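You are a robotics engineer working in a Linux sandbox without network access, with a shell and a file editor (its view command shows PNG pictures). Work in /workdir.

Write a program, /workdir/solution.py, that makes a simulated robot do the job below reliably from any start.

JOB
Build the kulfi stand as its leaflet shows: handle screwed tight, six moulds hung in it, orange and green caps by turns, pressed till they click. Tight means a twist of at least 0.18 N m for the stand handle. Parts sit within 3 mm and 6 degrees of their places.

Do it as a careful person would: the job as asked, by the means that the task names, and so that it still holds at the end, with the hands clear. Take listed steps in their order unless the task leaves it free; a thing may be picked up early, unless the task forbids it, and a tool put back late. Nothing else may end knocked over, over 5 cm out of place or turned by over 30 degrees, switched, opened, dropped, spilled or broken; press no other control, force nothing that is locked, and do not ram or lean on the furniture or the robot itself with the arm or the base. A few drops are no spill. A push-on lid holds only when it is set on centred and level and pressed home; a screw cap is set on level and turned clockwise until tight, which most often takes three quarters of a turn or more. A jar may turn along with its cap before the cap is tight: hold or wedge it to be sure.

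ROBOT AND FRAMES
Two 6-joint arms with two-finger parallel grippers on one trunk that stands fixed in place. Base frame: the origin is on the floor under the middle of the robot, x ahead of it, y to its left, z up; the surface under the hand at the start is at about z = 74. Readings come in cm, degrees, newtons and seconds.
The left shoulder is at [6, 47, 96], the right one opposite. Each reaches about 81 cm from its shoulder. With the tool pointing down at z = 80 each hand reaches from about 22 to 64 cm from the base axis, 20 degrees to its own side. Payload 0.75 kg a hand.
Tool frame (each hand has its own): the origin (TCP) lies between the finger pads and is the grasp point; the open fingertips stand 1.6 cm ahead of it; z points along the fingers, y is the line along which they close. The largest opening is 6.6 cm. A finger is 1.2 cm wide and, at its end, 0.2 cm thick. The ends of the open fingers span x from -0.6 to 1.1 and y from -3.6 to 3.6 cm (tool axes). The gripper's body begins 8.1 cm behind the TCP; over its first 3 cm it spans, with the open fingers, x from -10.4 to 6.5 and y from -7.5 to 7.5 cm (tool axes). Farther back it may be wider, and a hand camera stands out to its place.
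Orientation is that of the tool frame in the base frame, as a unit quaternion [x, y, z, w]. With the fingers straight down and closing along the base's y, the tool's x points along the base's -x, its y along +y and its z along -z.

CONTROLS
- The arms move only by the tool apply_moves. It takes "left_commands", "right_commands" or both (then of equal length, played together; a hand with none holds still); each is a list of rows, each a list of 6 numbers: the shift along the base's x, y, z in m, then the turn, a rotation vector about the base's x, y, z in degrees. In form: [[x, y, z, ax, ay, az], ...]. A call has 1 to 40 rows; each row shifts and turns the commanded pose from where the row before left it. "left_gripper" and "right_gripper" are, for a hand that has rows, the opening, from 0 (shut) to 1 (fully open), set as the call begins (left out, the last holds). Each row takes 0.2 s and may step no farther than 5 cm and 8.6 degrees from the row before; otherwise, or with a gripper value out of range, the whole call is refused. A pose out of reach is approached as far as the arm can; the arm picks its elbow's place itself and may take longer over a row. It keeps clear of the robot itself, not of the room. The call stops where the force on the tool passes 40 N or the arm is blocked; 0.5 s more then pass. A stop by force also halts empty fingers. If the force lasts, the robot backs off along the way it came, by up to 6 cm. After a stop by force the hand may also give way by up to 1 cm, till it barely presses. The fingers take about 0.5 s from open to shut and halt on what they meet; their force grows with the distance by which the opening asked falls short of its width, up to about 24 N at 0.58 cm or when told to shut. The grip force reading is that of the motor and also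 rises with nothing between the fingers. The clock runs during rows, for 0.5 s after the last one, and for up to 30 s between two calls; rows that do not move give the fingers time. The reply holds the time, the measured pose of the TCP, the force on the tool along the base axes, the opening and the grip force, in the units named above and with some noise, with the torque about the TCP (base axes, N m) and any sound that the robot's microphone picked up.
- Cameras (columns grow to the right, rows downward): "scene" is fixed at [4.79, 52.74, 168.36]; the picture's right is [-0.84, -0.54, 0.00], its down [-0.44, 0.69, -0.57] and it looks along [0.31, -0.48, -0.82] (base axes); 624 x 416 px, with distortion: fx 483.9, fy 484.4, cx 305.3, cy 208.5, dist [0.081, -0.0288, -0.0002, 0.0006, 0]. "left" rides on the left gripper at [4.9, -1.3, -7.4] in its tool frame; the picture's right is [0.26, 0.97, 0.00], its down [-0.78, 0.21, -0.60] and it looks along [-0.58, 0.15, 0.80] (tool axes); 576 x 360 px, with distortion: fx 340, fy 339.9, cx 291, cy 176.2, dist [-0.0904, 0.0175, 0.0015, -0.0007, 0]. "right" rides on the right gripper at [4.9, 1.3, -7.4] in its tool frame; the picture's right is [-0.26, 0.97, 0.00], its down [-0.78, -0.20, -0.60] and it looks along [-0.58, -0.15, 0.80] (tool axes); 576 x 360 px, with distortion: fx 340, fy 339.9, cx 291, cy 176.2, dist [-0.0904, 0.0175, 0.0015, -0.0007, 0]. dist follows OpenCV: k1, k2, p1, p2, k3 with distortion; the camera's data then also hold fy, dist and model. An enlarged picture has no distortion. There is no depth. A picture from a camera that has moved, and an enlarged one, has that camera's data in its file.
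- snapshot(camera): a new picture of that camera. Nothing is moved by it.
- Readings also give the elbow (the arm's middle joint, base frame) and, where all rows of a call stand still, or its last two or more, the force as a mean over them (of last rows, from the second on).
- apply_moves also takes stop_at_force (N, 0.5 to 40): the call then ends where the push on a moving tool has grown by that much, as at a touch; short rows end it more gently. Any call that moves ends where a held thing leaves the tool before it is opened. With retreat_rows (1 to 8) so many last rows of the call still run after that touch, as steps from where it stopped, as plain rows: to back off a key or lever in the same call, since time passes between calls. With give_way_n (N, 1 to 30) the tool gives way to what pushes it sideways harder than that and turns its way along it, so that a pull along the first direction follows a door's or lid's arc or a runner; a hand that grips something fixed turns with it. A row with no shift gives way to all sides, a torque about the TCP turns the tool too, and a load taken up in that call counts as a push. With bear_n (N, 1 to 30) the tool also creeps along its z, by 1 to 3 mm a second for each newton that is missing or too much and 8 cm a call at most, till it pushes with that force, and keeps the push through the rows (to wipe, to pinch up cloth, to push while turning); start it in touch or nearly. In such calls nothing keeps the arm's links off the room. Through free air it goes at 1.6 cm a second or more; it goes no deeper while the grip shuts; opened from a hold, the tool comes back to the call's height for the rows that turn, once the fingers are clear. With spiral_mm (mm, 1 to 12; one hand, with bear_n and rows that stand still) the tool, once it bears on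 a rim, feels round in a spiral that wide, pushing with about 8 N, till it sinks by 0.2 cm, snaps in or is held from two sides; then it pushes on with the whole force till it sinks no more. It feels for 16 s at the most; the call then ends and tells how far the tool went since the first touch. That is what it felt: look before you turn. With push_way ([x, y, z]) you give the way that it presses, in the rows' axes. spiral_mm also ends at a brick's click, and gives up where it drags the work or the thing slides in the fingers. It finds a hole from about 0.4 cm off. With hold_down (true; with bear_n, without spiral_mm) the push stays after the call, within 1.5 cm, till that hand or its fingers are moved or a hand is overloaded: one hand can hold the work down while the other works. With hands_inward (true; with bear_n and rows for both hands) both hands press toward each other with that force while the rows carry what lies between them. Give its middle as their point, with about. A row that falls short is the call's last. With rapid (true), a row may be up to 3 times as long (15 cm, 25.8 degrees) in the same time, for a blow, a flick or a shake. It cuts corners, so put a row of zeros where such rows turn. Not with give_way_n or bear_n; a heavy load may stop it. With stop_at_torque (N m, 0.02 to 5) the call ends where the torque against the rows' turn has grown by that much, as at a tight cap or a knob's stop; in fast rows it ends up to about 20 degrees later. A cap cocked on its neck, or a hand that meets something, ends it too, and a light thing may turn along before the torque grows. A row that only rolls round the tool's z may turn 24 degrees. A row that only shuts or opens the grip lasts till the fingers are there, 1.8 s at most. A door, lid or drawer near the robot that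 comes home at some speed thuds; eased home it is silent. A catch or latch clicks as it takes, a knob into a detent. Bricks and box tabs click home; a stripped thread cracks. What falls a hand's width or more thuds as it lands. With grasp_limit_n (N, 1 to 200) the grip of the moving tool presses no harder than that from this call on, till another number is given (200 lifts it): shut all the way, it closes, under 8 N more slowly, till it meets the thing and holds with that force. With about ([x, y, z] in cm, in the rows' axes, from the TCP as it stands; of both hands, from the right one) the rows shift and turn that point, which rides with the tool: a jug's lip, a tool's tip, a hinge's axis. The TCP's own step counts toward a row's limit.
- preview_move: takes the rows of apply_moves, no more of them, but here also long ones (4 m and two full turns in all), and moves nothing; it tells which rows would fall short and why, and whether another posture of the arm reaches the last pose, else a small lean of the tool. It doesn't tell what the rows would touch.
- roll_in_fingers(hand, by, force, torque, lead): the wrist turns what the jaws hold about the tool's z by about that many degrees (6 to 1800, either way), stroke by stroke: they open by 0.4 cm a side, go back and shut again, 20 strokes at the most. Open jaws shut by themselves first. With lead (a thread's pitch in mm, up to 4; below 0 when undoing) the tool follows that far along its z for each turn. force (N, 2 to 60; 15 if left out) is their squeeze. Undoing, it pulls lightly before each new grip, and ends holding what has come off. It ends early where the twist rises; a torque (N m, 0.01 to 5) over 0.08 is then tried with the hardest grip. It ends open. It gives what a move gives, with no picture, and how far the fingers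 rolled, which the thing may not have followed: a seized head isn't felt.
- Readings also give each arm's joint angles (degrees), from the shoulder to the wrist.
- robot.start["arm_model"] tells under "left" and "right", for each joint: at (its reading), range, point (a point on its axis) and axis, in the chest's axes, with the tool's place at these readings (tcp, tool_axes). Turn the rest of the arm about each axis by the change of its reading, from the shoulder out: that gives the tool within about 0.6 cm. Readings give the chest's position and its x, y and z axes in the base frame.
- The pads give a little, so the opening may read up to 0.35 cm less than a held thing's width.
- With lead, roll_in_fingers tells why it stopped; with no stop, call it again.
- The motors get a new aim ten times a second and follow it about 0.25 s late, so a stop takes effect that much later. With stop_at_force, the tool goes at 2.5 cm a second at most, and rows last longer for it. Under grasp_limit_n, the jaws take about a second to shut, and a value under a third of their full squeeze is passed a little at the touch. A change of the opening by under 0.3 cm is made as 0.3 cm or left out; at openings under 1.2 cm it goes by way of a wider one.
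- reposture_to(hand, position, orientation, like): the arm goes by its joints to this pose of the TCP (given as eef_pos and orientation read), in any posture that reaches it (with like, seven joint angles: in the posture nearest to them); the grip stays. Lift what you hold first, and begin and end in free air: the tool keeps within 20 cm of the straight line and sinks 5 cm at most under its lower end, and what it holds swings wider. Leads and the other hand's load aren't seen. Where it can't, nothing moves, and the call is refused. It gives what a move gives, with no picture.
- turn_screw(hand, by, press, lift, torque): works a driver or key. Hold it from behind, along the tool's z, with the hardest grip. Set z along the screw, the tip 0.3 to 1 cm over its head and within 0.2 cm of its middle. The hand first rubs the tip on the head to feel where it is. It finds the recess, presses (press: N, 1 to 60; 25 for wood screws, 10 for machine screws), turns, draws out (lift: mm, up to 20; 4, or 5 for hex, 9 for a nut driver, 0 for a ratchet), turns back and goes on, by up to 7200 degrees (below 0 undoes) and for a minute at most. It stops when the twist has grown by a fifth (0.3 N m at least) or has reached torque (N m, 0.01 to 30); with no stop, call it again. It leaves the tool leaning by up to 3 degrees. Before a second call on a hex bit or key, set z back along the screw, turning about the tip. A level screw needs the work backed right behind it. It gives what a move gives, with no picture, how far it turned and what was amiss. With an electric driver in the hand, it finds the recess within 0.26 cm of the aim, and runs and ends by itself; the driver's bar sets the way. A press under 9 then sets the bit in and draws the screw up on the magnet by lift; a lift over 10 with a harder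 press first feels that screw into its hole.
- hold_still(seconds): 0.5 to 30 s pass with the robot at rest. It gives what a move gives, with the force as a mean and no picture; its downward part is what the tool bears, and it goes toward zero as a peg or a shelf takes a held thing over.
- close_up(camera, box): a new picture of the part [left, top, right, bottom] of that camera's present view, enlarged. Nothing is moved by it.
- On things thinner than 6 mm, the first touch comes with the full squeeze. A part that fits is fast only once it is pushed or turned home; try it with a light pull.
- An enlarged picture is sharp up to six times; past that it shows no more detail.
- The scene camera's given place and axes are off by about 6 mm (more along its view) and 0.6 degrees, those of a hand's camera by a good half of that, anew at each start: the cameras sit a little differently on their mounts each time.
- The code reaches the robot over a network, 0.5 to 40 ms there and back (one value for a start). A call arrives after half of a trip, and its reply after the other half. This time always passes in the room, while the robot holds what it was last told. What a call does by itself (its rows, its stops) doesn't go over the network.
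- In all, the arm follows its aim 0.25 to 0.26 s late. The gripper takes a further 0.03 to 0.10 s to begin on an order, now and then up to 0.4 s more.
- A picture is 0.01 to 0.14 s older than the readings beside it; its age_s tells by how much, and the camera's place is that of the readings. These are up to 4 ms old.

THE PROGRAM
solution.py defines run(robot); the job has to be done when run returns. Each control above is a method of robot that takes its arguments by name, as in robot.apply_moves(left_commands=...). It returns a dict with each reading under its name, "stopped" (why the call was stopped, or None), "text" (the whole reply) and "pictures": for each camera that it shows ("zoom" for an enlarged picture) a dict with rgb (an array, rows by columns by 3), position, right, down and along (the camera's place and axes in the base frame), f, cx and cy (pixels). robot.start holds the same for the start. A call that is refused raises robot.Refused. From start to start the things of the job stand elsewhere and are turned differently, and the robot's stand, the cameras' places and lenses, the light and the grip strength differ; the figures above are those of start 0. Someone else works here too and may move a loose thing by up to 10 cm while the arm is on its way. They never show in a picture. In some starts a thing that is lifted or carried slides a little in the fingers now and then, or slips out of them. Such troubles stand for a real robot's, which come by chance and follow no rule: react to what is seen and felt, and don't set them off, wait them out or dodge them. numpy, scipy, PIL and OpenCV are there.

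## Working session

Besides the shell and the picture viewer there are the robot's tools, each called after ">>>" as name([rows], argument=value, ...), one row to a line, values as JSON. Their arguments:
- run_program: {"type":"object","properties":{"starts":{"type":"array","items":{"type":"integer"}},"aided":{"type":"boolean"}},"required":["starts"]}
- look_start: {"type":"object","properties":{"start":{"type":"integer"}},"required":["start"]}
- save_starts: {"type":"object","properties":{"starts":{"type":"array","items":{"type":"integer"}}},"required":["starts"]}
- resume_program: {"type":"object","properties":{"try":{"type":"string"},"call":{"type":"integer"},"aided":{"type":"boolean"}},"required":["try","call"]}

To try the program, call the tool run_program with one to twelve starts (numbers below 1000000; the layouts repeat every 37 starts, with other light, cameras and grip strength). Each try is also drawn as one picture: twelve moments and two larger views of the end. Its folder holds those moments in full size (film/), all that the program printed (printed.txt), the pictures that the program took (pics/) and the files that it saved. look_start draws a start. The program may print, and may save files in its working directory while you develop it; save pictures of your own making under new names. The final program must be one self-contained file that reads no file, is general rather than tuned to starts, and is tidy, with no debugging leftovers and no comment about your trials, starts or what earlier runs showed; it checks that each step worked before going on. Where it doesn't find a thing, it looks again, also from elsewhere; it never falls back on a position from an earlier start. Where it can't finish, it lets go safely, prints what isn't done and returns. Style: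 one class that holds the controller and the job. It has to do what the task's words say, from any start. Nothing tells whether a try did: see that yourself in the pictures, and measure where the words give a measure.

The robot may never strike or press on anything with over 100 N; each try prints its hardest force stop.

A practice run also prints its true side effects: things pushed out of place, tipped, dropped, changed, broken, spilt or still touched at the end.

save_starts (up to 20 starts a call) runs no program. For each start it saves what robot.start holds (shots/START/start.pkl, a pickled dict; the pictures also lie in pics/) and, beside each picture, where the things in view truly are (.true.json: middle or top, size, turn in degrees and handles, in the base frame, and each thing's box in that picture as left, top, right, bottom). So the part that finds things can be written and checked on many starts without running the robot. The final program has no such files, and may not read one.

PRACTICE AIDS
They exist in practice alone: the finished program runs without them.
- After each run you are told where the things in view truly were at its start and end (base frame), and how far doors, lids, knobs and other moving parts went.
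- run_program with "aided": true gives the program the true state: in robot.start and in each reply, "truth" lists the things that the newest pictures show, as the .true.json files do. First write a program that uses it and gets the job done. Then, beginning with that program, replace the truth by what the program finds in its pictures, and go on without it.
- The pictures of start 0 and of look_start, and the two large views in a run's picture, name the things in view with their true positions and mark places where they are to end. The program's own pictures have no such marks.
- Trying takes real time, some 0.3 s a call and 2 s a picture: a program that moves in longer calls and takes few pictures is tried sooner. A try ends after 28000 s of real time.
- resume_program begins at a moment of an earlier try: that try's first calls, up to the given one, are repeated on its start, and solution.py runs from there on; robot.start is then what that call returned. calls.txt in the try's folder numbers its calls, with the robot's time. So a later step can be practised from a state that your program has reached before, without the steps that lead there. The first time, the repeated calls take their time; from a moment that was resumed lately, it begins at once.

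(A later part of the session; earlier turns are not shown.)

```bash
cd /workdir; W=190 ./p 1 | grep -v "look_at\|release\|> take\|take =\|fetch\|lift" | tail -n +10;  W=190 ./p 27 | grep "seen\|hover\|lower\|STOP\|PREV\|SHORT\|False\|Error\|plan\|off.*centre\|real"
```

```text
[115 130s]  measure_hold = foot[28.01 -0.04 82.17] t1.0 s0.85 d0.04 off[0.21 0.36 0.37] tilt1
[123 134s]  lower right [28.26  0.21 73.85] [0. 0. 1.] 0.30 = 0.54
[129 139s]  rate = foot[28.24  0.22 79.47] t0.6 s0.85 r1.94 d0.05 off[0.24 0.32 0.37] tilt0
[129 139s] set_down = True
[129 139s] CHECKPOINT foot
[129 139s]  plan_transfer = plan(1.07 visit(left lean-20 tilt20 az140 c0.55 o3.6) -> visit(left lean-20 tilt20 az75 c0.28 o3.6))
[133 144s]   rate = sleeve[55.91  7.7  76.75] t0.4 s0.86 r1.40 d0.11 off[ 0.31  0.3  -0.15] tilt0
[136 146s]   rate = sleeve[55.83  7.74 76.83] t0.4 s0.84 r1.46 d0.05 off[ 0.23  0.34 -0.07] tilt0
[143 152s] hold [ 1.85 -0.    5.2 ] [-0.34  0.   -0.94]
[144 152s] measure_hold = sleeve[55.87  7.74 81.34] t0.4 s0.84 d0.05 off[ 0.27  0.44 -0.06] tilt0
[144 152s] hold [1.82 0.02 5.15] [-0.34 -0.   -0.94]
[148 160s] bring = visit(left lean-20 tilt20 az75 c0.28 o3.6)
[149 160s] measure_hold = sleeve[28.33  0.05 91.66] t0.1 s0.90 d0.05 off[0.23 0.15 0.06] tilt0
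[149 160s] hold [ 1.82 -0.02  5.15] [-0.34  0.01 -0.94] foot off[0.24 0.32 0.37] tilt0
[164 178s] measure_hold = sleeve[28.38  0.44 90.05] t0.5 s0.89 d0.03 off[0.28 0.34 0.35] tilt0
[164 178s] sight left foot[28.23  0.24 79.49] t0.5 [28.29  0.23 86.07] = [foot[28.23  0.24 79.49] t0.5 s0.83 d0.03, sleeve[28.38  0.44 90.05] t0.5 s0.89 d0.03]
[164 178s] off[0.23 0.34 0.39] tilt0 [0.86 0.79] [0.87 0.92]
[164 178s] seen error [0.08 0.19 2.56] tilt 0.48
[169 181s] hover [-0.06 -0.01  0.58] true [-0.1  0.   8.6]
[169 181s] CHECKPOINT hoversleeve
[171 183s] lower left [28.28  0.24 83.79] [0. 0. 1.] 0.25 = 0.02
[171 183s] [-0.05 -0.05 -0.78] tcp[28.15 -0.01 88.92] gap1.86 F[ 0.9 -1.2  2.7] T[0.16, 0.06, -0.03]
[174 186s] lower left [28.28  0.24 76.59] [0. 0. 1.] 0.60 = 0.17
[174 186s] tcp[28.28  0.01 81.87] gap1.86 F[0.9 0.1 3.2] T[0.14, 0.1, -0.05]
[176 188s] lower left [28.28  0.24 75.39] [0. 0. 1.] 0.30 = 0.19
[176 188s] tcp[28.28 -0.01 80.69] gap1.84 F[0.9 0.9 9.5] T[0.29, 0.15, -0.05]
[183 193s] off[0.26 0.29 0.37] tilt0 {'name': 'black sleeve', 'centre': [28.1, -0.1, 78.1], 'size': [2.0, 2.0, 5.8], 'yaw': -125.0, 'tilt': 0, 'foot_top_z': [75.2, 81.0]} off[0.23 0.34 0.39]
[183 193s] CHECKPOINT sleeve
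[183 193s]  plan_transfer = plan(3.68 visit(right lean-0 tilt1 az-160 c1.83 o4.0) -> visit(right lean-0 tilt0 az-105 c1.85 o4.0))
Traceback (most recent call last):
  File "solution.py", line 1621, in run
    try: experiment(d)
         ~~~~~~~~~~^^^
  File "solution.py", line 1659, in experiment
    arm=thread(d,kind)
  File "solution.py", line 1627, in thread
  File "solution.py", line 1611, in method
    try: r=getattr(KulfiBuilder,name)(s,*a,**kw)
           ~~~~~~~~~~~~~~~~~~~~~~~~~~^^^^^^^^^^^
  File "solution.py", line 1611, in method
    try: r=getattr(KulfiBuilder,name)(s,*a,**kw)
           ~~~~~~~~~~~~~~~~~~~~~~~~~~^^^^^^^^^^^
  File "solution.py", line 1402, in take
    if not self.travel(arm, visit.empty[-1]):
           ~~~~~~~~~~~^^^^^^^^^^^^^^^^^^^^^^
  File "solution.py", line 1611, in method
    try: r=getattr(KulfiBuilder,name)(s,*a,**kw)
           ~~~~~~~~~~~~~~~~~~~~~~~~~~^^^^^^^^^^^
  File "solution.py", line 1305, in travel
    self.travel(other, HOME)
    ~~~~~~~~~~~^^^^^^^^^^^^^
  File "solution.py", line 1611, in method
    try: r=getattr(KulfiBuilder,name)(s,*a,**kw)
           ~~~~~~~~~~~~~~~~~~~~~~~~~~^^^^^^^^^^^
  File "solution.py", line 1305, in travel
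    self.travel(other, HOME)
    ~~~~~~~~~~~^^^^^^^^^^^^^
  File "solution.py", line 1611, in method
    try: r=getattr(KulfiBuilder,name)(s,*a,**kw)
           ~~~~~~~~~~~~~~~~~~~~~~~~~~^^^^^^^^^^^
  File "solution.py", line 1305, in travel
    self.travel(other, HOME)
    ~~~~~~~~~~~^^^^^^^^^^^^^
  File "solution.py", line 1611, in method
    try: r=getattr(KulfiBuilder,name)(s,*a,**kw)
           ~~~~~~~~~~~~~~~~~~~~~~~~~~^^^^^^^^^^^
  File "solution.py", line 1305, in travel
    self.travel(other, HOME)
    ~~~~~~~~~~~^^^^^^^^^^^^^
  File "solution.py", line 1611, in method
    try: r=getattr(KulfiBuilder,name)(s,*a,**kw)
           ~~~~~~~~~~~~~~~~~~~~~~~~~~^^^^^^^^^^^
  File "solution.py", line 1305, in travel
    self.travel(other, HOME)
    ~~~~~~~~~~~^^^^^^^^^^^^^
  File "solution.py", line 1611, in method
    try: r=getattr(KulfiBuilder,name)(s,*a,**kw)
           ~~~~~~~~~~~~~~~~~~~~~~~~~~^^^^^^^^^^^
  File "solution.py", line 1305, in travel
    self.travel(other, HOME)
    ~~~~~~~~~~~^^^^^^^^^^^^^
  File "solution.py", line 1611, in method
    try: r=getattr(KulfiBuilder,name)(s,*a,**kw)
           ~~~~~~~~~~~~~~~~~~~~~~~~~~^^^^^^^^^^^
  File "solution.py", line 1305, in travel
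    self.travel(other, HOME)
    ~~~~~~~~~~~^^^^^^^^^^^^^
  File "solution.py", line 1611, in method
    try: r=getattr(KulfiBuilder,name)(s,*a,**kw)
           ~~~~~~~~~~~~~~~~~~~~~~~~~~^^^^^^^^^^^
  File "solution.py", line 1305, in travel
    self.travel(other, HOME)
    ~~~~~~~~~~~^^^^^^^^^^^^^
  File "solution.py", line 1611, in method
    try: r=getattr(KulfiBuilder,name)(s,*a,**kw)
           ~~~~~~~~~~~~~~~~~~~~~~~~~~^^^^^^^^^^^
  File "solution.py", line 1305, in travel
    self.travel(other, HOME)
    ~~~~~~~~~~~^^^^^^^^^^^^^
  File "solution.py", line 1611, in method
    try: r=getattr(KulfiBuilder,name)(s,*a,**kw)
           ~~~~~~~~~~~~~~~~~~~~~~~~~~^^^^^^^^^^^
  File "solution.py", line 1305, in travel
    self.travel(other, HOME)
    ~~~~~~~~~~~^^^^^^^^^^^^^
  File "solution.py", line 1611, in method
    try: r=getattr(KulfiBuilder,name)(s,*a,**kw)
           ~~~~~~~~~~~~~~~~~~~~~~~~~~^^^^^^^^^^^
  File "solution.py", line 1305, in travel
    self.travel(other, HOME)
    ~~~~~~~~~~~^^^^^^^^^^^^^
  File "solution.py", line 1611, in method
    try: r=getattr(KulfiBuilder,name)(s,*a,**kw)
           ~~~~~~~~~~~~~~~~~~~~~~~~~~^^^^^^^^^^^
  File "solution.py", line 1305, in travel
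    self.travel(other, HOME)
    ~~~~~~~~~~~^^^^^^^^^^^^^
  File "solution.py", line 1611, in method
    try: r=getattr(KulfiBuilder,name)(s,*a,**kw)
           ~~~~~~~~~~~~~~~~~~~~~~~~~~^^^^^^^^^^^
  File "solution.py", line 1305, in travel
    self.travel(other, HOME)
    ~~~~~~~~~~~^^^^^^^^^^^^^
  File "solution.py", line 1611, in method
    try: r=getattr(KulfiBuilder,name)(s,*a,**kw)
           ~~~~~~~~~~~~~~~~~~~~~~~~~~^^^^^^^^^^^
  File "solution.py", line 1305, in travel
    self.travel(other, HOME)
    ~~~~~~~~~~~^^^^^^^^^^^^^
  File "solution.py", line 1611, in method
    try: r=getattr(KulfiBuilder,name)(s,*a,**kw)
           ~~~~~~~~~~~~~~~~~~~~~~~~~~^^^^^^^^^^^
  File "solution.py", line 1305, in travel
    self.travel(other, HOME)
    ~~~~~~~~~~~^^^^^^^^^^^^^
  File "solution.py", line 1611, in method
    try: r=getattr(KulfiBuilder,name)(s,*a,**kw)
           ~~~~~~~~~~~~~~~~~~~~~~~~~~^^^^^^^^^^^
  File "solution.py", line 1305, in travel
    self.travel(other, HOME)
    ~~~~~~~~~~~^^^^^^^^^^^^^
  File "solution.py", line 1611, in method
    try: r=getattr(KulfiBuilder,name)(s,*a,**kw)
           ~~~~~~~~~~~~~~~~~~~~~~~~~~^^^^^^^^^^^
  File "solution.py", line 1305, in travel
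    self.travel(other, HOME)
    ~~~~~~~~~~~^^^^^^^^^^^^^
  File "solution.py", line 1611, in method
    try: r=getattr(KulfiBuilder,name)(s,*a,**kw)
           ~~~~~~~~~~~~~~~~~~~~~~~~~~^^^^^^^^^^^
  File "solution.py", line 1305, in travel
    self.travel(other, HOME)
    ~~~~~~~~~~~^^^^^^^^^^^^^
  File "solution.py", line 1611, in method
    try: r=getattr(KulfiBuilder,name)(s,*a,**kw)
           ~~~~~~~~~~~~~~~~~~~~~~~~~~^^^^^^^^^^^
  File "solution.py", line 1305, in travel
    self.travel(other, HOME)
    ~~~~~~~~~~~^^^^^^^^^^^^^
  File "solution.py", line 1611, in method
    try: r=getattr(KulfiBuilder,name)(s,*a,**kw)
           ~~~~~~~~~~~~~~~~~~~~~~~~~~^^^^^^^^^^^
  File "solution.py", line 1305, in travel
    self.travel(other, HOME)
    ~~~~~~~~~~~^^^^^^^^^^^^^
  File "solution.py", line 1611, in method
    try: r=getattr(KulfiBuilder,name)(s,*a,**kw)
           ~~~~~~~~~~~~~~~~~~~~~~~~~~^^^^^^^^^^^
  File "solution.py", line 1305, in travel
    self.travel(other, HOME)
    ~~~~~~~~~~~^^^^^^^^^^^^^
  File "solution.py", line 1611, in method
    try: r=getattr(KulfiBuilder,name)(s,*a,**kw)
           ~~~~~~~~~~~~~~~~~~~~~~~~~~^^^^^^^^^^^
  File "solution.py", line 1305, in travel
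    self.travel(other, HOME)
    ~~~~~~~~~~~^^^^^^^^^^^^^
  File "solution.py", line 1611, in method
    try: r=getattr(KulfiBuilder,name)(s,*a,**kw)
           ~~~~~~~~~~~~~~~~~~~~~~~~~~^^^^^^^^^^^
  File "solution.py", line 1305, in travel
    self.travel(other, HOME)
    ~~~~~~~~~~~^^^^^^^^^^^^^
  File "solution.py", line 1611, in method
    try: r=getattr(KulfiBuilder,name)(s,*a,**kw)
           ~~~~~~~~~~~~~~~~~~~~~~~~~~^^^^^^^^^^^
  File "solution.py", line 1305, in travel
    self.travel(other, HOME)
    ~~~~~~~~~~~^^^^^^^^^^^^^
  File "solution.py", line 1611, in method
    try: r=getattr(KulfiBuilder,name)(s,*a,**kw)
           ~~~~~~~~~~~~~~~~~~~~~~~~~~^^^^^^^^^^^
  File "solution.py", line 1305, in travel
    self.travel(other, HOME)
    ~~~~~~~~~~~^^^^^^^^^^^^^
  File "solution.py", line 1611, in method
    try: r=getattr(KulfiBuilder,name)(s,*a,**kw)
           ~~~~~~~~~~~~~~~~~~~~~~~~~~^^^^^^^^^^^
  File "solution.py", line 1305, in travel
    self.travel(other, HOME)
    ~~~~~~~~~~~^^^^^^^^^^^^^
  File "solution.py", line 1611, in method
    try: r=getattr(KulfiBuilder,name)(s,*a,**kw)
           ~~~~~~~~~~~~~~~~~~~~~~~~~~^^^^^^^^^^^
  File "solution.py", line 1305, in travel
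    self.travel(other, HOME)
    ~~~~~~~~~~~^^^^^^^^^^^^^
  File "solution.py", line 1611, in method
    try: r=getattr(KulfiBuilder,name)(s,*a,**kw)
           ~~~~~~~~~~~~~~~~~~~~~~~~~~^^^^^^^^^^^
  File "solution.py", line 1305, in travel
    self.travel(other, HOME)
    ~~~~~~~~~~~^^^^^^^^^^^^^
  File "solution.py", line 1611, in method
    try: r=getattr(KulfiBuilder,name)(s,*a,**kw)
           ~~~~~~~~~~~~~~~~~~~~~~~~~~^^^^^^^^^^^
  File "solution.py", line 1305, in travel
    self.travel(other, HOME)
    ~~~~~~~~~~~^^^^^^^^^^^^^
  File "solution.py", line 1611, in method
    try: r=getattr(KulfiBuilder,name)(s,*a,**kw)
           ~~~~~~~~~~~~~~~~~~~~~~~~~~^^^^^^^^^^^
  File "solution.py", line 1305, in travel
    self.travel(other, HOME)
    ~~~~~~~~~~~^^^^^^^^^^^^^
  File "solution.py", line 1611, in method
    try: r=getattr(KulfiBuilder,name)(s,*a,**kw)
           ~~~~~~~~~~~~~~~~~~~~~~~~~~^^^^^^^^^^^
  File "solution.py", line 1305, in travel
    self.travel(other, HOME)
    ~~~~~~~~~~~^^^^^^^^^^^^^
  File "solution.py", line 1611, in method
    try: r=getattr(KulfiBuilder,name)(s,*a,**kw)
           ~~~~~~~~~~~~~~~~~~~~~~~~~~^^^^^^^^^^^
  File "solution.py", line 1305, in travel
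    self.travel(other, HOME)
    ~~~~~~~~~~~^^^^^^^^^^^^^
  File "solution.py", line 1611, in method
    try: r=getattr(KulfiBuilder,name)(s,*a,**kw)
           ~~~~~~~~~~~~~~~~~~~~~~~~~~^^^^^^^^^^^
  File "solution.py", line 1305, in travel
    self.travel(other, HOME)
    ~~~~~~~~~~~^^^^^^^^^^^^^
  File "solution.py", line 1611, in method
    try: r=getattr(KulfiBuilder,name)(s,*a,**kw)
           ~~~~~~~~~~~~~~~~~~~~~~~~~~^^^^^^^^^^^
  File "solution.py", line 1305, in travel
    self.travel(other, HOME)
    ~~~~~~~~~~~^^^^^^^^^^^^^
  File "solution.py", line 1611, in method
    try: r=getattr(KulfiBuilder,name)(s,*a,**kw)
           ~~~~~~~~~~~~~~~~~~~~~~~~~~^^^^^^^^^^^
  File "solution.py", line 1305, in travel
    self.travel(other, HOME)
    ~~~~~~~~~~~^^^^^^^^^^^^^
  File "solution.py", line 1611, in method
    try: r=getattr(KulfiBuilder,name)(s,*a,**kw)
           ~~~~~~~~~~~~~~~~~~~~~~~~~~^^^^^^^^^^^
  File "solution.py", line 1305, in travel
    self.travel(other, HOME)
    ~~~~~~~~~~~^^^^^^^^^^^^^
  File "solution.py", line 1611, in method
    try: r=getattr(KulfiBuilder,name)(s,*a,**kw)
           ~~~~~~~~~~~~~~~~~~~~~~~~~~^^^^^^^^^^^
  File "solution.py", line 1305, in travel
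    self.travel(other, HOME)
    ~~~~~~~~~~~^^^^^^^^^^^^^
  File "solution.py", line 1611, in method
    try: r=getattr(KulfiBuilder,name)(s,*a,**kw)
           ~~~~~~~~~~~~~~~~~~~~~~~~~~^^^^^^^^^^^
  File "solution.py", line 1305, in travel
    self.travel(other, HOME)
    ~~~~~~~~~~~^^^^^^^^^^^^^
  File "solution.py", line 1611, in method
    try: r=getattr(KulfiBuilder,name)(s,*a,**kw)
           ~~~~~~~~~~~~~~~~~~~~~~~~~~^^^^^^^^^^^
  File "solution.py", line 1305, in travel
    self.travel(other, HOME)
    ~~~~~~~~~~~^^^^^^^^^^^^^
  File "solution.py", line 1611, in method
    try: r=getattr(KulfiBuilder,name)(s,*a,**kw)
           ~~~~~~~~~~~~~~~~~~~~~~~~~~^^^^^^^^^^^
  File "solution.py", line 1305, in travel
    self.travel(other, HOME)
    ~~~~~~~~~~~^^^^^^^^^^^^^
  File "solution.py", line 1611, in method
    try: r=getattr(KulfiBuilder,name)(s,*a,**kw)
           ~~~~~~~~~~~~~~~~~~~~~~~~~~^^^^^^^^^^^
  File "solution.py", line 1305, in travel
    self.travel(other, HOME)
    ~~~~~~~~~~~^^^^^^^^^^^^^
  File "solution.py", line 1611, in method
    try: r=getattr(KulfiBuilder,name)(s,*a,**kw)
           ~~~~~~~~~~~~~~~~~~~~~~~~~~^^^^^^^^^^^
  File "solution.py", line 1305, in travel
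    self.travel(other, HOME)
    ~~~~~~~~~~~^^^^^^^^^^^^^
  File "solution.py", line 1611, in method
    try: r=getattr(KulfiBuilder,name)(s,*a,**kw)
           ~~~~~~~~~~~~~~~~~~~~~~~~~~^^^^^^^^^^^
  File "solution.py", line 1305, in travel
    self.travel(other, HOME)
    ~~~~~~~~~~~^^^^^^^^^^^^^
  File "solution.py", line 1611, in method
    try: r=getattr(KulfiBuilder,name)(s,*a,**kw)
           ~~~~~~~~~~~~~~~~~~~~~~~~~~^^^^^^^^^^^
  File "solution.py", line 1305, in travel
    self.travel(other, HOME)
    ~~~~~~~~~~~^^^^^^^^^^^^^
  File "solution.py", line 1611, in method
    try: r=getattr(KulfiBuilder,name)(s,*a,**kw)
           ~~~~~~~~~~~~~~~~~~~~~~~~~~^^^^^^^^^^^
  File "solution.py", line 1305, in travel
    self.travel(other, HOME)
    ~~~~~~~~~~~^^^^^^^^^^^^^
  File "solution.py", line 1611, in method
    try: r=getattr(KulfiBuilder,name)(s,*a,**kw)
           ~~~~~~~~~~~~~~~~~~~~~~~~~~^^^^^^^^^^^
  File "solution.py", line 1305, in travel
    self.travel(other, HOME)
    ~~~~~~~~~~~^^^^^^^^^^^^^
  File "solution.py", line 1611, in method
    try: r=getattr(KulfiBuilder,name)(s,*a,**kw)
           ~~~~~~~~~~~~~~~~~~~~~~~~~~^^^^^^^^^^^
  File "solution.py", line 1305, in travel
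    self.travel(other, HOME)
    ~~~~~~~~~~~^^^^^^^^^^^^^
  File "solution.py", line 1611, in method
    try: r=getattr(KulfiBuilder,name)(s,*a,**kw)
           ~~~~~~~~~~~~~~~~~~~~~~~~~~^^^^^^^^^^^
  File "solution.py", line 1305, in travel
    self.travel(other, HOME)
    ~~~~~~~~~~~^^^^^^^^^^^^^
  File "solution.py", line 1611, in method
    try: r=getattr(KulfiBuilder,name)(s,*a,**kw)
           ~~~~~~~~~~~~~~~~~~~~~~~~~~^^^^^^^^^^^
  File "solution.py", line 1305, in travel
    self.travel(other, HOME)
    ~~~~~~~~~~~^^^^^^^^^^^^^
  File "solution.py", line 1611, in method
    try: r=getattr(KulfiBuilder,name)(s,*a,**kw)
< truncated lines 344-2700 >
...tion.py", line 1611, in method
    try: r=getattr(KulfiBuilder,name)(s,*a,**kw)
           ~~~~~~~~~~~~~~~~~~~~~~~~~~^^^^^^^^^^^
  File "solution.py", line 1305, in travel
    self.travel(other, HOME)
    ~~~~~~~~~~~^^^^^^^^^^^^^
  File "solution.py", line 1611, in method
    try: r=getattr(KulfiBuilder,name)(s,*a,**kw)
           ~~~~~~~~~~~~~~~~~~~~~~~~~~^^^^^^^^^^^
  File "solution.py", line 1305, in travel
    self.travel(other, HOME)
    ~~~~~~~~~~~^^^^^^^^^^^^^
  File "solution.py", line 1611, in method
    try: r=getattr(KulfiBuilder,name)(s,*a,**kw)
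           ~~~~~~~~~~~~~~~~~~~~~~~~~~^^^^^^^^^^^
  File "solution.py", line 1305, in travel
    self.travel(other, HOME)
    ~~~~~~~~~~~^^^^^^^^^^^^^
  File "solution.py", line 1611, in method
    try: r=getattr(KulfiBuilder,name)(s,*a,**kw)
           ~~~~~~~~~~~~~~~~~~~~~~~~~~^^^^^^^^^^^
  File "solution.py", line 1305, in travel
    self.travel(other, HOME)
    ~~~~~~~~~~~^^^^^^^^^^^^^
  File "solution.py", line 1611, in method
    try: r=getattr(KulfiBuilder,name)(s,*a,**kw)
           ~~~~~~~~~~~~~~~~~~~~~~~~~~^^^^^^^^^^^
  File "solution.py", line 1305, in travel
    self.travel(other, HOME)
    ~~~~~~~~~~~^^^^^^^^^^^^^
  File "solution.py", line 1611, in method
    try: r=getattr(KulfiBuilder,name)(s,*a,**kw)
           ~~~~~~~~~~~~~~~~~~~~~~~~~~^^^^^^^^^^^
  File "solution.py", line 1305, in travel
    self.travel(other, HOME)
    ~~~~~~~~~~~^^^^^^^^^^^^^
  File "solution.py", line 1611, in method
    try: r=getattr(KulfiBuilder,name)(s,*a,**kw)
           ~~~~~~~~~~~~~~~~~~~~~~~~~~^^^^^^^^^^^
  File "solution.py", line 1305, in travel
    self.travel(other, HOME)
    ~~~~~~~~~~~^^^^^^^^^^^^^
  File "solution.py", line 1611, in method
    try: r=getattr(KulfiBuilder,name)(s,*a,**kw)
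           ~~~~~~~~~~~~~~~~~~~~~~~~~~^^^^^^^^^^^
  File "solution.py", line 1305, in travel
    self.travel(other, HOME)
    ~~~~~~~~~~~^^^^^^^^^^^^^
  File "solution.py", line 1611, in method
    try: r=getattr(KulfiBuilder,name)(s,*a,**kw)
           ~~~~~~~~~~~~~~~~~~~~~~~~~~^^^^^^^^^^^
  File "solution.py", line 1305, in travel
    self.travel(other, HOME)
    ~~~~~~~~~~~^^^^^^^^^^^^^
  File "solution.py", line 1611, in method
    try: r=getattr(KulfiBuilder,name)(s,*a,**kw)
           ~~~~~~~~~~~~~~~~~~~~~~~~~~^^^^^^^^^^^
  File "solution.py", line 1305, in travel
    self.travel(other, HOME)
    ~~~~~~~~~~~^^^^^^^^^^^^^
  File "solution.py", line 1611, in method
    try: r=getattr(KulfiBuilder,name)(s,*a,**kw)
           ~~~~~~~~~~~~~~~~~~~~~~~~~~^^^^^^^^^^^
  File "solution.py", line 1305, in travel
    self.travel(other, HOME)
    ~~~~~~~~~~~^^^^^^^^^^^^^
  File "solution.py", line 1611, in method
    try: r=getattr(KulfiBuilder,name)(s,*a,**kw)
           ~~~~~~~~~~~~~~~~~~~~~~~~~~^^^^^^^^^^^
  File "solution.py", line 1305, in travel
    self.travel(other, HOME)
    ~~~~~~~~~~~^^^^^^^^^^^^^
  File "solution.py", line 1611, in method
    try: r=getattr(KulfiBuilder,name)(s,*a,**kw)
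           ~~~~~~~~~~~~~~~~~~~~~~~~~~^^^^^^^^^^^
  File "solution.py", line 1305, in travel
    self.travel(other, HOME)
    ~~~~~~~~~~~^^^^^^^^^^^^^
  File "solution.py", line 1611, in method
    try: r=getattr(KulfiBuilder,name)(s,*a,**kw)
           ~~~~~~~~~~~~~~~~~~~~~~~~~~^^^^^^^^^^^
  File "solution.py", line 1305, in travel
    self.travel(other, HOME)
    ~~~~~~~~~~~^^^^^^^^^^^^^
  File "solution.py", line 1611, in method
    try: r=getattr(KulfiBuilder,name)(s,*a,**kw)
           ~~~~~~~~~~~~~~~~~~~~~~~~~~^^^^^^^^^^^
  File "solution.py", line 1305, in travel
    self.travel(other, HOME)
    ~~~~~~~~~~~^^^^^^^^^^^^^
  File "solution.py", line 1611, in method
    try: r=getattr(KulfiBuilder,name)(s,*a,**kw)
           ~~~~~~~~~~~~~~~~~~~~~~~~~~^^^^^^^^^^^
  File "solution.py", line 1305, in travel
    self.travel(other, HOME)
    ~~~~~~~~~~~^^^^^^^^^^^^^
  File "solution.py", line 1611, in method
    try: r=getattr(KulfiBuilder,name)(s,*a,**kw)
           ~~~~~~~~~~~~~~~~~~~~~~~~~~^^^^^^^^^^^
  File "solution.py", line 1305, in travel
    self.travel(other, HOME)
    ~~~~~~~~~~~^^^^^^^^^^^^^
  File "solution.py", line 1611, in method
    try: r=getattr(KulfiBuilder,name)(s,*a,**kw)
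           ~~~~~~~~~~~~~~~~~~~~~~~~~~^^^^^^^^^^^
  File "solution.py", line 1305, in travel
    self.travel(other, HOME)
    ~~~~~~~~~~~^^^^^^^^^^^^^
  File "solution.py", line 1611, in method
    try: r=getattr(KulfiBuilder,name)(s,*a,**kw)
           ~~~~~~~~~~~~~~~~~~~~~~~~~~^^^^^^^^^^^
  File "solution.py", line 1305, in travel
    self.travel(other, HOME)
    ~~~~~~~~~~~^^^^^^^^^^^^^
  File "solution.py", line 1611, in method
    try: r=getattr(KulfiBuilder,name)(s,*a,**kw)
           ~~~~~~~~~~~~~~~~~~~~~~~~~~^^^^^^^^^^^
  File "solution.py", line 1305, in travel
    self.travel(other, HOME)
    ~~~~~~~~~~~^^^^^^^^^^^^^
  File "solution.py", line 1611, in method
    try: r=getattr(KulfiBuilder,name)(s,*a,**kw)
           ~~~~~~~~~~~~~~~~~~~~~~~~~~^^^^^^^^^^^
  File "solution.py", line 1305, in travel
    self.travel(other, HOME)
    ~~~~~~~~~~~^^^^^^^^^^^^^
  File "solution.py", line 1611, in method
    try: r=getattr(KulfiBuilder,name)(s,*a,**kw)
           ~~~~~~~~~~~~~~~~~~~~~~~~~~^^^^^^^^^^^
  File "solution.py", line 1305, in travel
    self.travel(other, HOME)
    ~~~~~~~~~~~^^^^^^^^^^^^^
  File "solution.py", line 1611, in method
    try: r=getattr(KulfiBuilder,name)(s,*a,**kw)
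           ~~~~~~~~~~~~~~~~~~~~~~~~~~^^^^^^^^^^^
  File "solution.py", line 1305, in travel
    self.travel(other, HOME)
    ~~~~~~~~~~~^^^^^^^^^^^^^
  File "solution.py", line 1611, in method
    try: r=getattr(KulfiBuilder,name)(s,*a,**kw)
           ~~~~~~~~~~~~~~~~~~~~~~~~~~^^^^^^^^^^^
  File "solution.py", line 1305, in travel
    self.travel(other, HOME)
    ~~~~~~~~~~~^^^^^^^^^^^^^
  File "solution.py", line 1611, in method
    try: r=getattr(KulfiBuilder,name)(s,*a,**kw)
           ~~~~~~~~~~~~~~~~~~~~~~~~~~^^^^^^^^^^^
  File "solution.py", line 1305, in travel
    self.travel(other, HOME)
    ~~~~~~~~~~~^^^^^^^^^^^^^
  File "solution.py", line 1611, in method
    try: r=getattr(KulfiBuilder,name)(s,*a,**kw)
           ~~~~~~~~~~~~~~~~~~~~~~~~~~^^^^^^^^^^^
  File "solution.py", line 1305, in travel
    self.travel(other, HOME)
    ~~~~~~~~~~~^^^^^^^^^^^^^
  File "solution.py", line 1611, in method
    try: r=getattr(KulfiBuilder,name)(s,*a,**kw)
           ~~~~~~~~~~~~~~~~~~~~~~~~~~^^^^^^^^^^^
  File "solution.py", line 1305, in travel
    self.travel(other, HOME)
    ~~~~~~~~~~~^^^^^^^^^^^^^
  File "solution.py", line 1611, in method
    try: r=getattr(KulfiBuilder,name)(s,*a,**kw)
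           ~~~~~~~~~~~~~~~~~~~~~~~~~~^^^^^^^^^^^
  File "solution.py", line 1305, in travel
    self.travel(other, HOME)
    ~~~~~~~~~~~^^^^^^^^^^^^^
  File "solution.py", line 1611, in method
    try: r=getattr(KulfiBuilder,name)(s,*a,**kw)
           ~~~~~~~~~~~~~~~~~~~~~~~~~~^^^^^^^^^^^
  File "solution.py", line 1305, in travel
    self.travel(other, HOME)
    ~~~~~~~~~~~^^^^^^^^^^^^^
  File "solution.py", line 1611, in method
    try: r=getattr(KulfiBuilder,name)(s,*a,**kw)
           ~~~~~~~~~~~~~~~~~~~~~~~~~~^^^^^^^^^^^
  File "solution.py", line 1305, in travel
    self.travel(other, HOME)
    ~~~~~~~~~~~^^^^^^^^^^^^^
  File "solution.py", line 1611, in method
    try: r=getattr(KulfiBuilder,name)(s,*a,**kw)
           ~~~~~~~~~~~~~~~~~~~~~~~~~~^^^^^^^^^^^
  File "solution.py", line 1305, in travel
    self.travel(other, HOME)
    ~~~~~~~~~~~^^^^^^^^^^^^^
  File "solution.py", line 1611, in method
    try: r=getattr(KulfiBuilder,name)(s,*a,**kw)
           ~~~~~~~~~~~~~~~~~~~~~~~~~~^^^^^^^^^^^
  File "solution.py", line 1305, in travel
    self.travel(other, HOME)
    ~~~~~~~~~~~^^^^^^^^^^^^^
  File "solution.py", line 1611, in method
    try: r=getattr(KulfiBuilder,name)(s,*a,**kw)
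           ~~~~~~~~~~~~~~~~~~~~~~~~~~^^^^^^^^^^^
  File "solution.py", line 1305, in travel
    self.travel(other, HOME)
    ~~~~~~~~~~~^^^^^^^^^^^^^
  File "solution.py", line 1611, in method
    try: r=getattr(KulfiBuilder,name)(s,*a,**kw)
           ~~~~~~~~~~~~~~~~~~~~~~~~~~^^^^^^^^^^^
  File "solution.py", line 1305, in travel
    self.travel(other, HOME)
    ~~~~~~~~~~~^^^^^^^^^^^^^
  File "solution.py", line 1611, in method
    try: r=getattr(KulfiBuilder,name)(s,*a,**kw)
           ~~~~~~~~~~~~~~~~~~~~~~~~~~^^^^^^^^^^^
  File "solution.py", line 1305, in travel
    self.travel(other, HOME)
    ~~~~~~~~~~~^^^^^^^^^^^^^
  File "solution.py", line 1611, in method
    try: r=getattr(KulfiBuilder,name)(s,*a,**kw)
           ~~~~~~~~~~~~~~~~~~~~~~~~~~^^^^^^^^^^^
  File "solution.py", line 1305, in travel
    self.travel(other, HOME)
    ~~~~~~~~~~~^^^^^^^^^^^^^
  File "solution.py", line 1611, in method
    try: r=getattr(KulfiBuilder,name)(s,*a,**kw)
           ~~~~~~~~~~~~~~~~~~~~~~~~~~^^^^^^^^^^^
  File "solution.py", line 1305, in travel
    self.travel(other, HOME)
    ~~~~~~~~~~~^^^^^^^^^^^^^
  File "solution.py", line 1611, in method
    try: r=getattr(KulfiBuilder,name)(s,*a,**kw)
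           ~~~~~~~~~~~~~~~~~~~~~~~~~~^^^^^^^^^^^
  File "solution.py", line 1305, in travel
    self.travel(other, HOME)
    ~~~~~~~~~~~^^^^^^^^^^^^^
  File "solution.py", line 1611, in method
    try: r=getattr(KulfiBuilder,name)(s,*a,**kw)
           ~~~~~~~~~~~~~~~~~~~~~~~~~~^^^^^^^^^^^
  File "solution.py", line 1305, in travel
    self.travel(other, HOME)
    ~~~~~~~~~~~^^^^^^^^^^^^^
  File "solution.py", line 1611, in method
    try: r=getattr(KulfiBuilder,name)(s,*a,**kw)
           ~~~~~~~~~~~~~~~~~~~~~~~~~~^^^^^^^^^^^
  File "solution.py", line 1305, in travel
    self.travel(other, HOME)
    ~~~~~~~~~~~^^^^^^^^^^^^^
  File "solution.py", line 1611, in method
    try: r=getattr(KulfiBuilder,name)(s,*a,**kw)
           ~~~~~~~~~~~~~~~~~~~~~~~~~~^^^^^^^^^^^
  File "solution.py", line 1305, in travel
    self.travel(other, HOME)
    ~~~~~~~~~~~^^^^^^^^^^^^^
  File "solution.py", line 1611, in method
    try: r=getattr(KulfiBuilder,name)(s,*a,**kw)
           ~~~~~~~~~~~~~~~~~~~~~~~~~~^^^^^^^^^^^
  File "solution.py", line 1305, in travel
    self.travel(other, HOME)
    ~~~~~~~~~~~^^^^^^^^^^^^^
  File "solution.py", line 1611, in method
    try: r=getattr(KulfiBuilder,name)(s,*a,**kw)
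           ~~~~~~~~~~~~~~~~~~~~~~~~~~^^^^^^^^^^^
  File "solution.py", line 1305, in travel
    self.travel(other, HOME)
    ~~~~~~~~~~~^^^^^^^^^^^^^
  File "solution.py", line 1611, in method
    try: r=getattr(KulfiBuilder,name)(s,*a,**kw)
           ~~~~~~~~~~~~~~~~~~~~~~~~~~^^^^^^^^^^^
  File "solution.py", line 1305, in travel
    self.travel(other, HOME)
    ~~~~~~~~~~~^^^^^^^^^^^^^
  File "solution.py", line 1611, in method
    try: r=getattr(KulfiBuilder,name)(s,*a,**kw)
           ~~~~~~~~~~~~~~~~~~~~~~~~~~^^^^^^^^^^^
  File "solution.py", line 1305, in travel
    self.travel(other, HOME)
    ~~~~~~~~~~~^^^^^^^^^^^^^
  File "solution.py", line 1611, in method
    try: r=getattr(KulfiBuilder,name)(s,*a,**kw)
           ~~~~~~~~~~~~~~~~~~~~~~~~~~^^^^^^^^^^^
  File "solution.py", line 1305, in travel
    self.travel(other, HOME)
    ~~~~~~~~~~~^^^^^^^^^^^^^
  File "solution.py", line 1611, in method
    try: r=getattr(KulfiBuilder,name)(s,*a,**kw)
           ~~~~~~~~~~~~~~~~~~~~~~~~~~^^^^^^^^^^^
  File "solution.py", line 1305, in travel
    self.travel(other, HOME)
    ~~~~~~~~~~~^^^^^^^^^^^^^
  File "solution.py", line 1611, in method
    try: r=getattr(KulfiBuilder,name)(s,*a,**kw)
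           ~~~~~~~~~~~~~~~~~~~~~~~~~~^^^^^^^^^^^
  File "solution.py", line 1305, in travel
    self.travel(other, HOME)
    ~~~~~~~~~~~^^^^^^^^^^^^^
  File "solution.py", line 1611, in method
    try: r=getattr(KulfiBuilder,name)(s,*a,**kw)
           ~~~~~~~~~~~~~~~~~~~~~~~~~~^^^^^^^^^^^
  File "solution.py", line 1304, in travel
    if abs(other.q - HOME).max() > 10 and other.held is None and self.crowds(arm, goal):
                                                                 ~~~~~~~~~~~^^^^^^^^^^^
  File "solution.py", line 1316, in crowds
    points = skin_of_bodies(self.arm_bodies(self.other(arm)))
                            ~~~~~~~~~~~~~~~^^^^^^^^^^^^^^^^^
  File "solution.py", line 862, in arm_bodies
    + [placed(FOREARM_BODY, elbow, frame_along(unit(wrist - elbow)))])
                                   ~~~~~~~~~~~^^^^^^^^^^^^^^^^^^^^^
  File "solution.py", line 70, in frame_along
    return swing(UP, axis) if axis[2] > -0.999 else swing(-UP, axis) @ spin(0, 180)
           ~~~~~^^^^^^^^^^
  File "solution.py", line 65, in swing
    return turn(unit(np.cross(a, b)) * angle_between(a, b))
                                       ~~~~~~~~~~~~~^^^^^^
  File "solution.py", line 60, in angle_between
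    return np.degrees(np.arctan2(length(np.cross(a, b)), (a * b).sum(-1)))
                                        ~~~~~~~~^^^^^^
    a = moveaxis(a, axisa, -1)
    source = normalize_axis_tuple(source, a.ndim, 'source')
    axis = tuple(normalize_axis_index(ax, ndim, argname) for ax in axis)
                ^^^^^^^^^^^^^^^^^^^^^^^^^^^^^^^^^^^^^^^^^^^^^^^^^^^^^^^^
RecursionError: maximum recursion depth exceeded
[183 193s] real 203 s, cpu 55 s
[98 85s]  plan_transfer = plan(1.07 visit(left lean-20 tilt20 az144 c0.57 o2.4) -> visit(left lean-20 tilt20 az120 c0.26 o2.4))
[114 129s]  STOPPED apply_moves stopped in row 5 (left hand): the force on the tool passed its limit at 40 N (the readings are from after the stop); the commanded pose is now the measured on
[114 129s]  travel left [ 51.52  27.63  91.26   2.83  41.06 -12.29] = False
[114 129s] set_down = False
[114 129s]  plan_transfer = plan(1.07 visit(left lean-30 tilt31 az174 c0.35 o3.6) -> visit(left lean-30 tilt30 az135 c0.35 o3.6))
[114 129s]   travel left [ -4.02  35.5   81.85   7.14  32.53 -16.69] = False
[114 129s]  take = False
[114 129s]  plan_transfer = plan(1.07 visit(left lean-30 tilt31 az174 c0.35 o3.6) -> visit(left lean-30 tilt30 az135 c0.35 o3.6))
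[114 129s]   travel left [ -4.02  35.5   81.85   7.14  32.53 -16.69] = False
[114 129s]  take = False
[114 129s]  plan_transfer = plan(1.07 visit(left lean-30 tilt31 az174 c0.35 o3.6) -> visit(left lean-30 tilt30 az135 c0.35 o3.6))
[114 129s]   travel left [ -4.02  35.5   81.85   7.14  32.53 -16.69] = False
[114 129s]  take = False
[114 129s]  plan_transfer = plan(1.07 visit(left lean-30 tilt31 az174 c0.35 o3.6) -> visit(left lean-30 tilt30 az135 c0.35 o3.6))
[114 129s]   travel left [ -4.02  35.5   81.85   7.14  32.53 -16.69] = False
[114 129s]  take = False
[114 129s] real 137 s, cpu 50 s
```

```bash
cd /workdir && ls src dev && wc -l src/*.py
```

```text
dev:
a0.py
a1.py
a10.py
a2.py
a3.py
a4.py
a5.py
a6.py
a7.py
a8.py
a9.py
ba0.py
build.py
c.py
e1.py
e2.py
e3.py
e4.py
e5.py
harness.py
kin0.py
mont.py
off.py
show.py
sim0.py
t0.py
t1.py
t10.py
t11.py
t12.py
t13.py
t2.py
t3.py
t4.py
t5.py
t6.py
t7.py
t8.py
t9.py
v.py
vis0.py
x1.py
x2.py
x3.py
x4.py
x5.py
xbase.py

src:
10_geometry.py
20_shapes.py
30_pictures.py
40_finding.py
50_controller.py
55_world.py
60_planning.py
65_handling.py
70_job.py
90_run.py
  231 src/10_geometry.py
  188 src/20_shapes.py
  131 src/30_pictures.py
  241 src/40_finding.py
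  232 src/50_controller.py
   77 src/55_world.py
  197 src/60_planning.py
  193 src/65_handling.py
   50 src/70_job.py
    3 src/90_run.py
 1543 total
```

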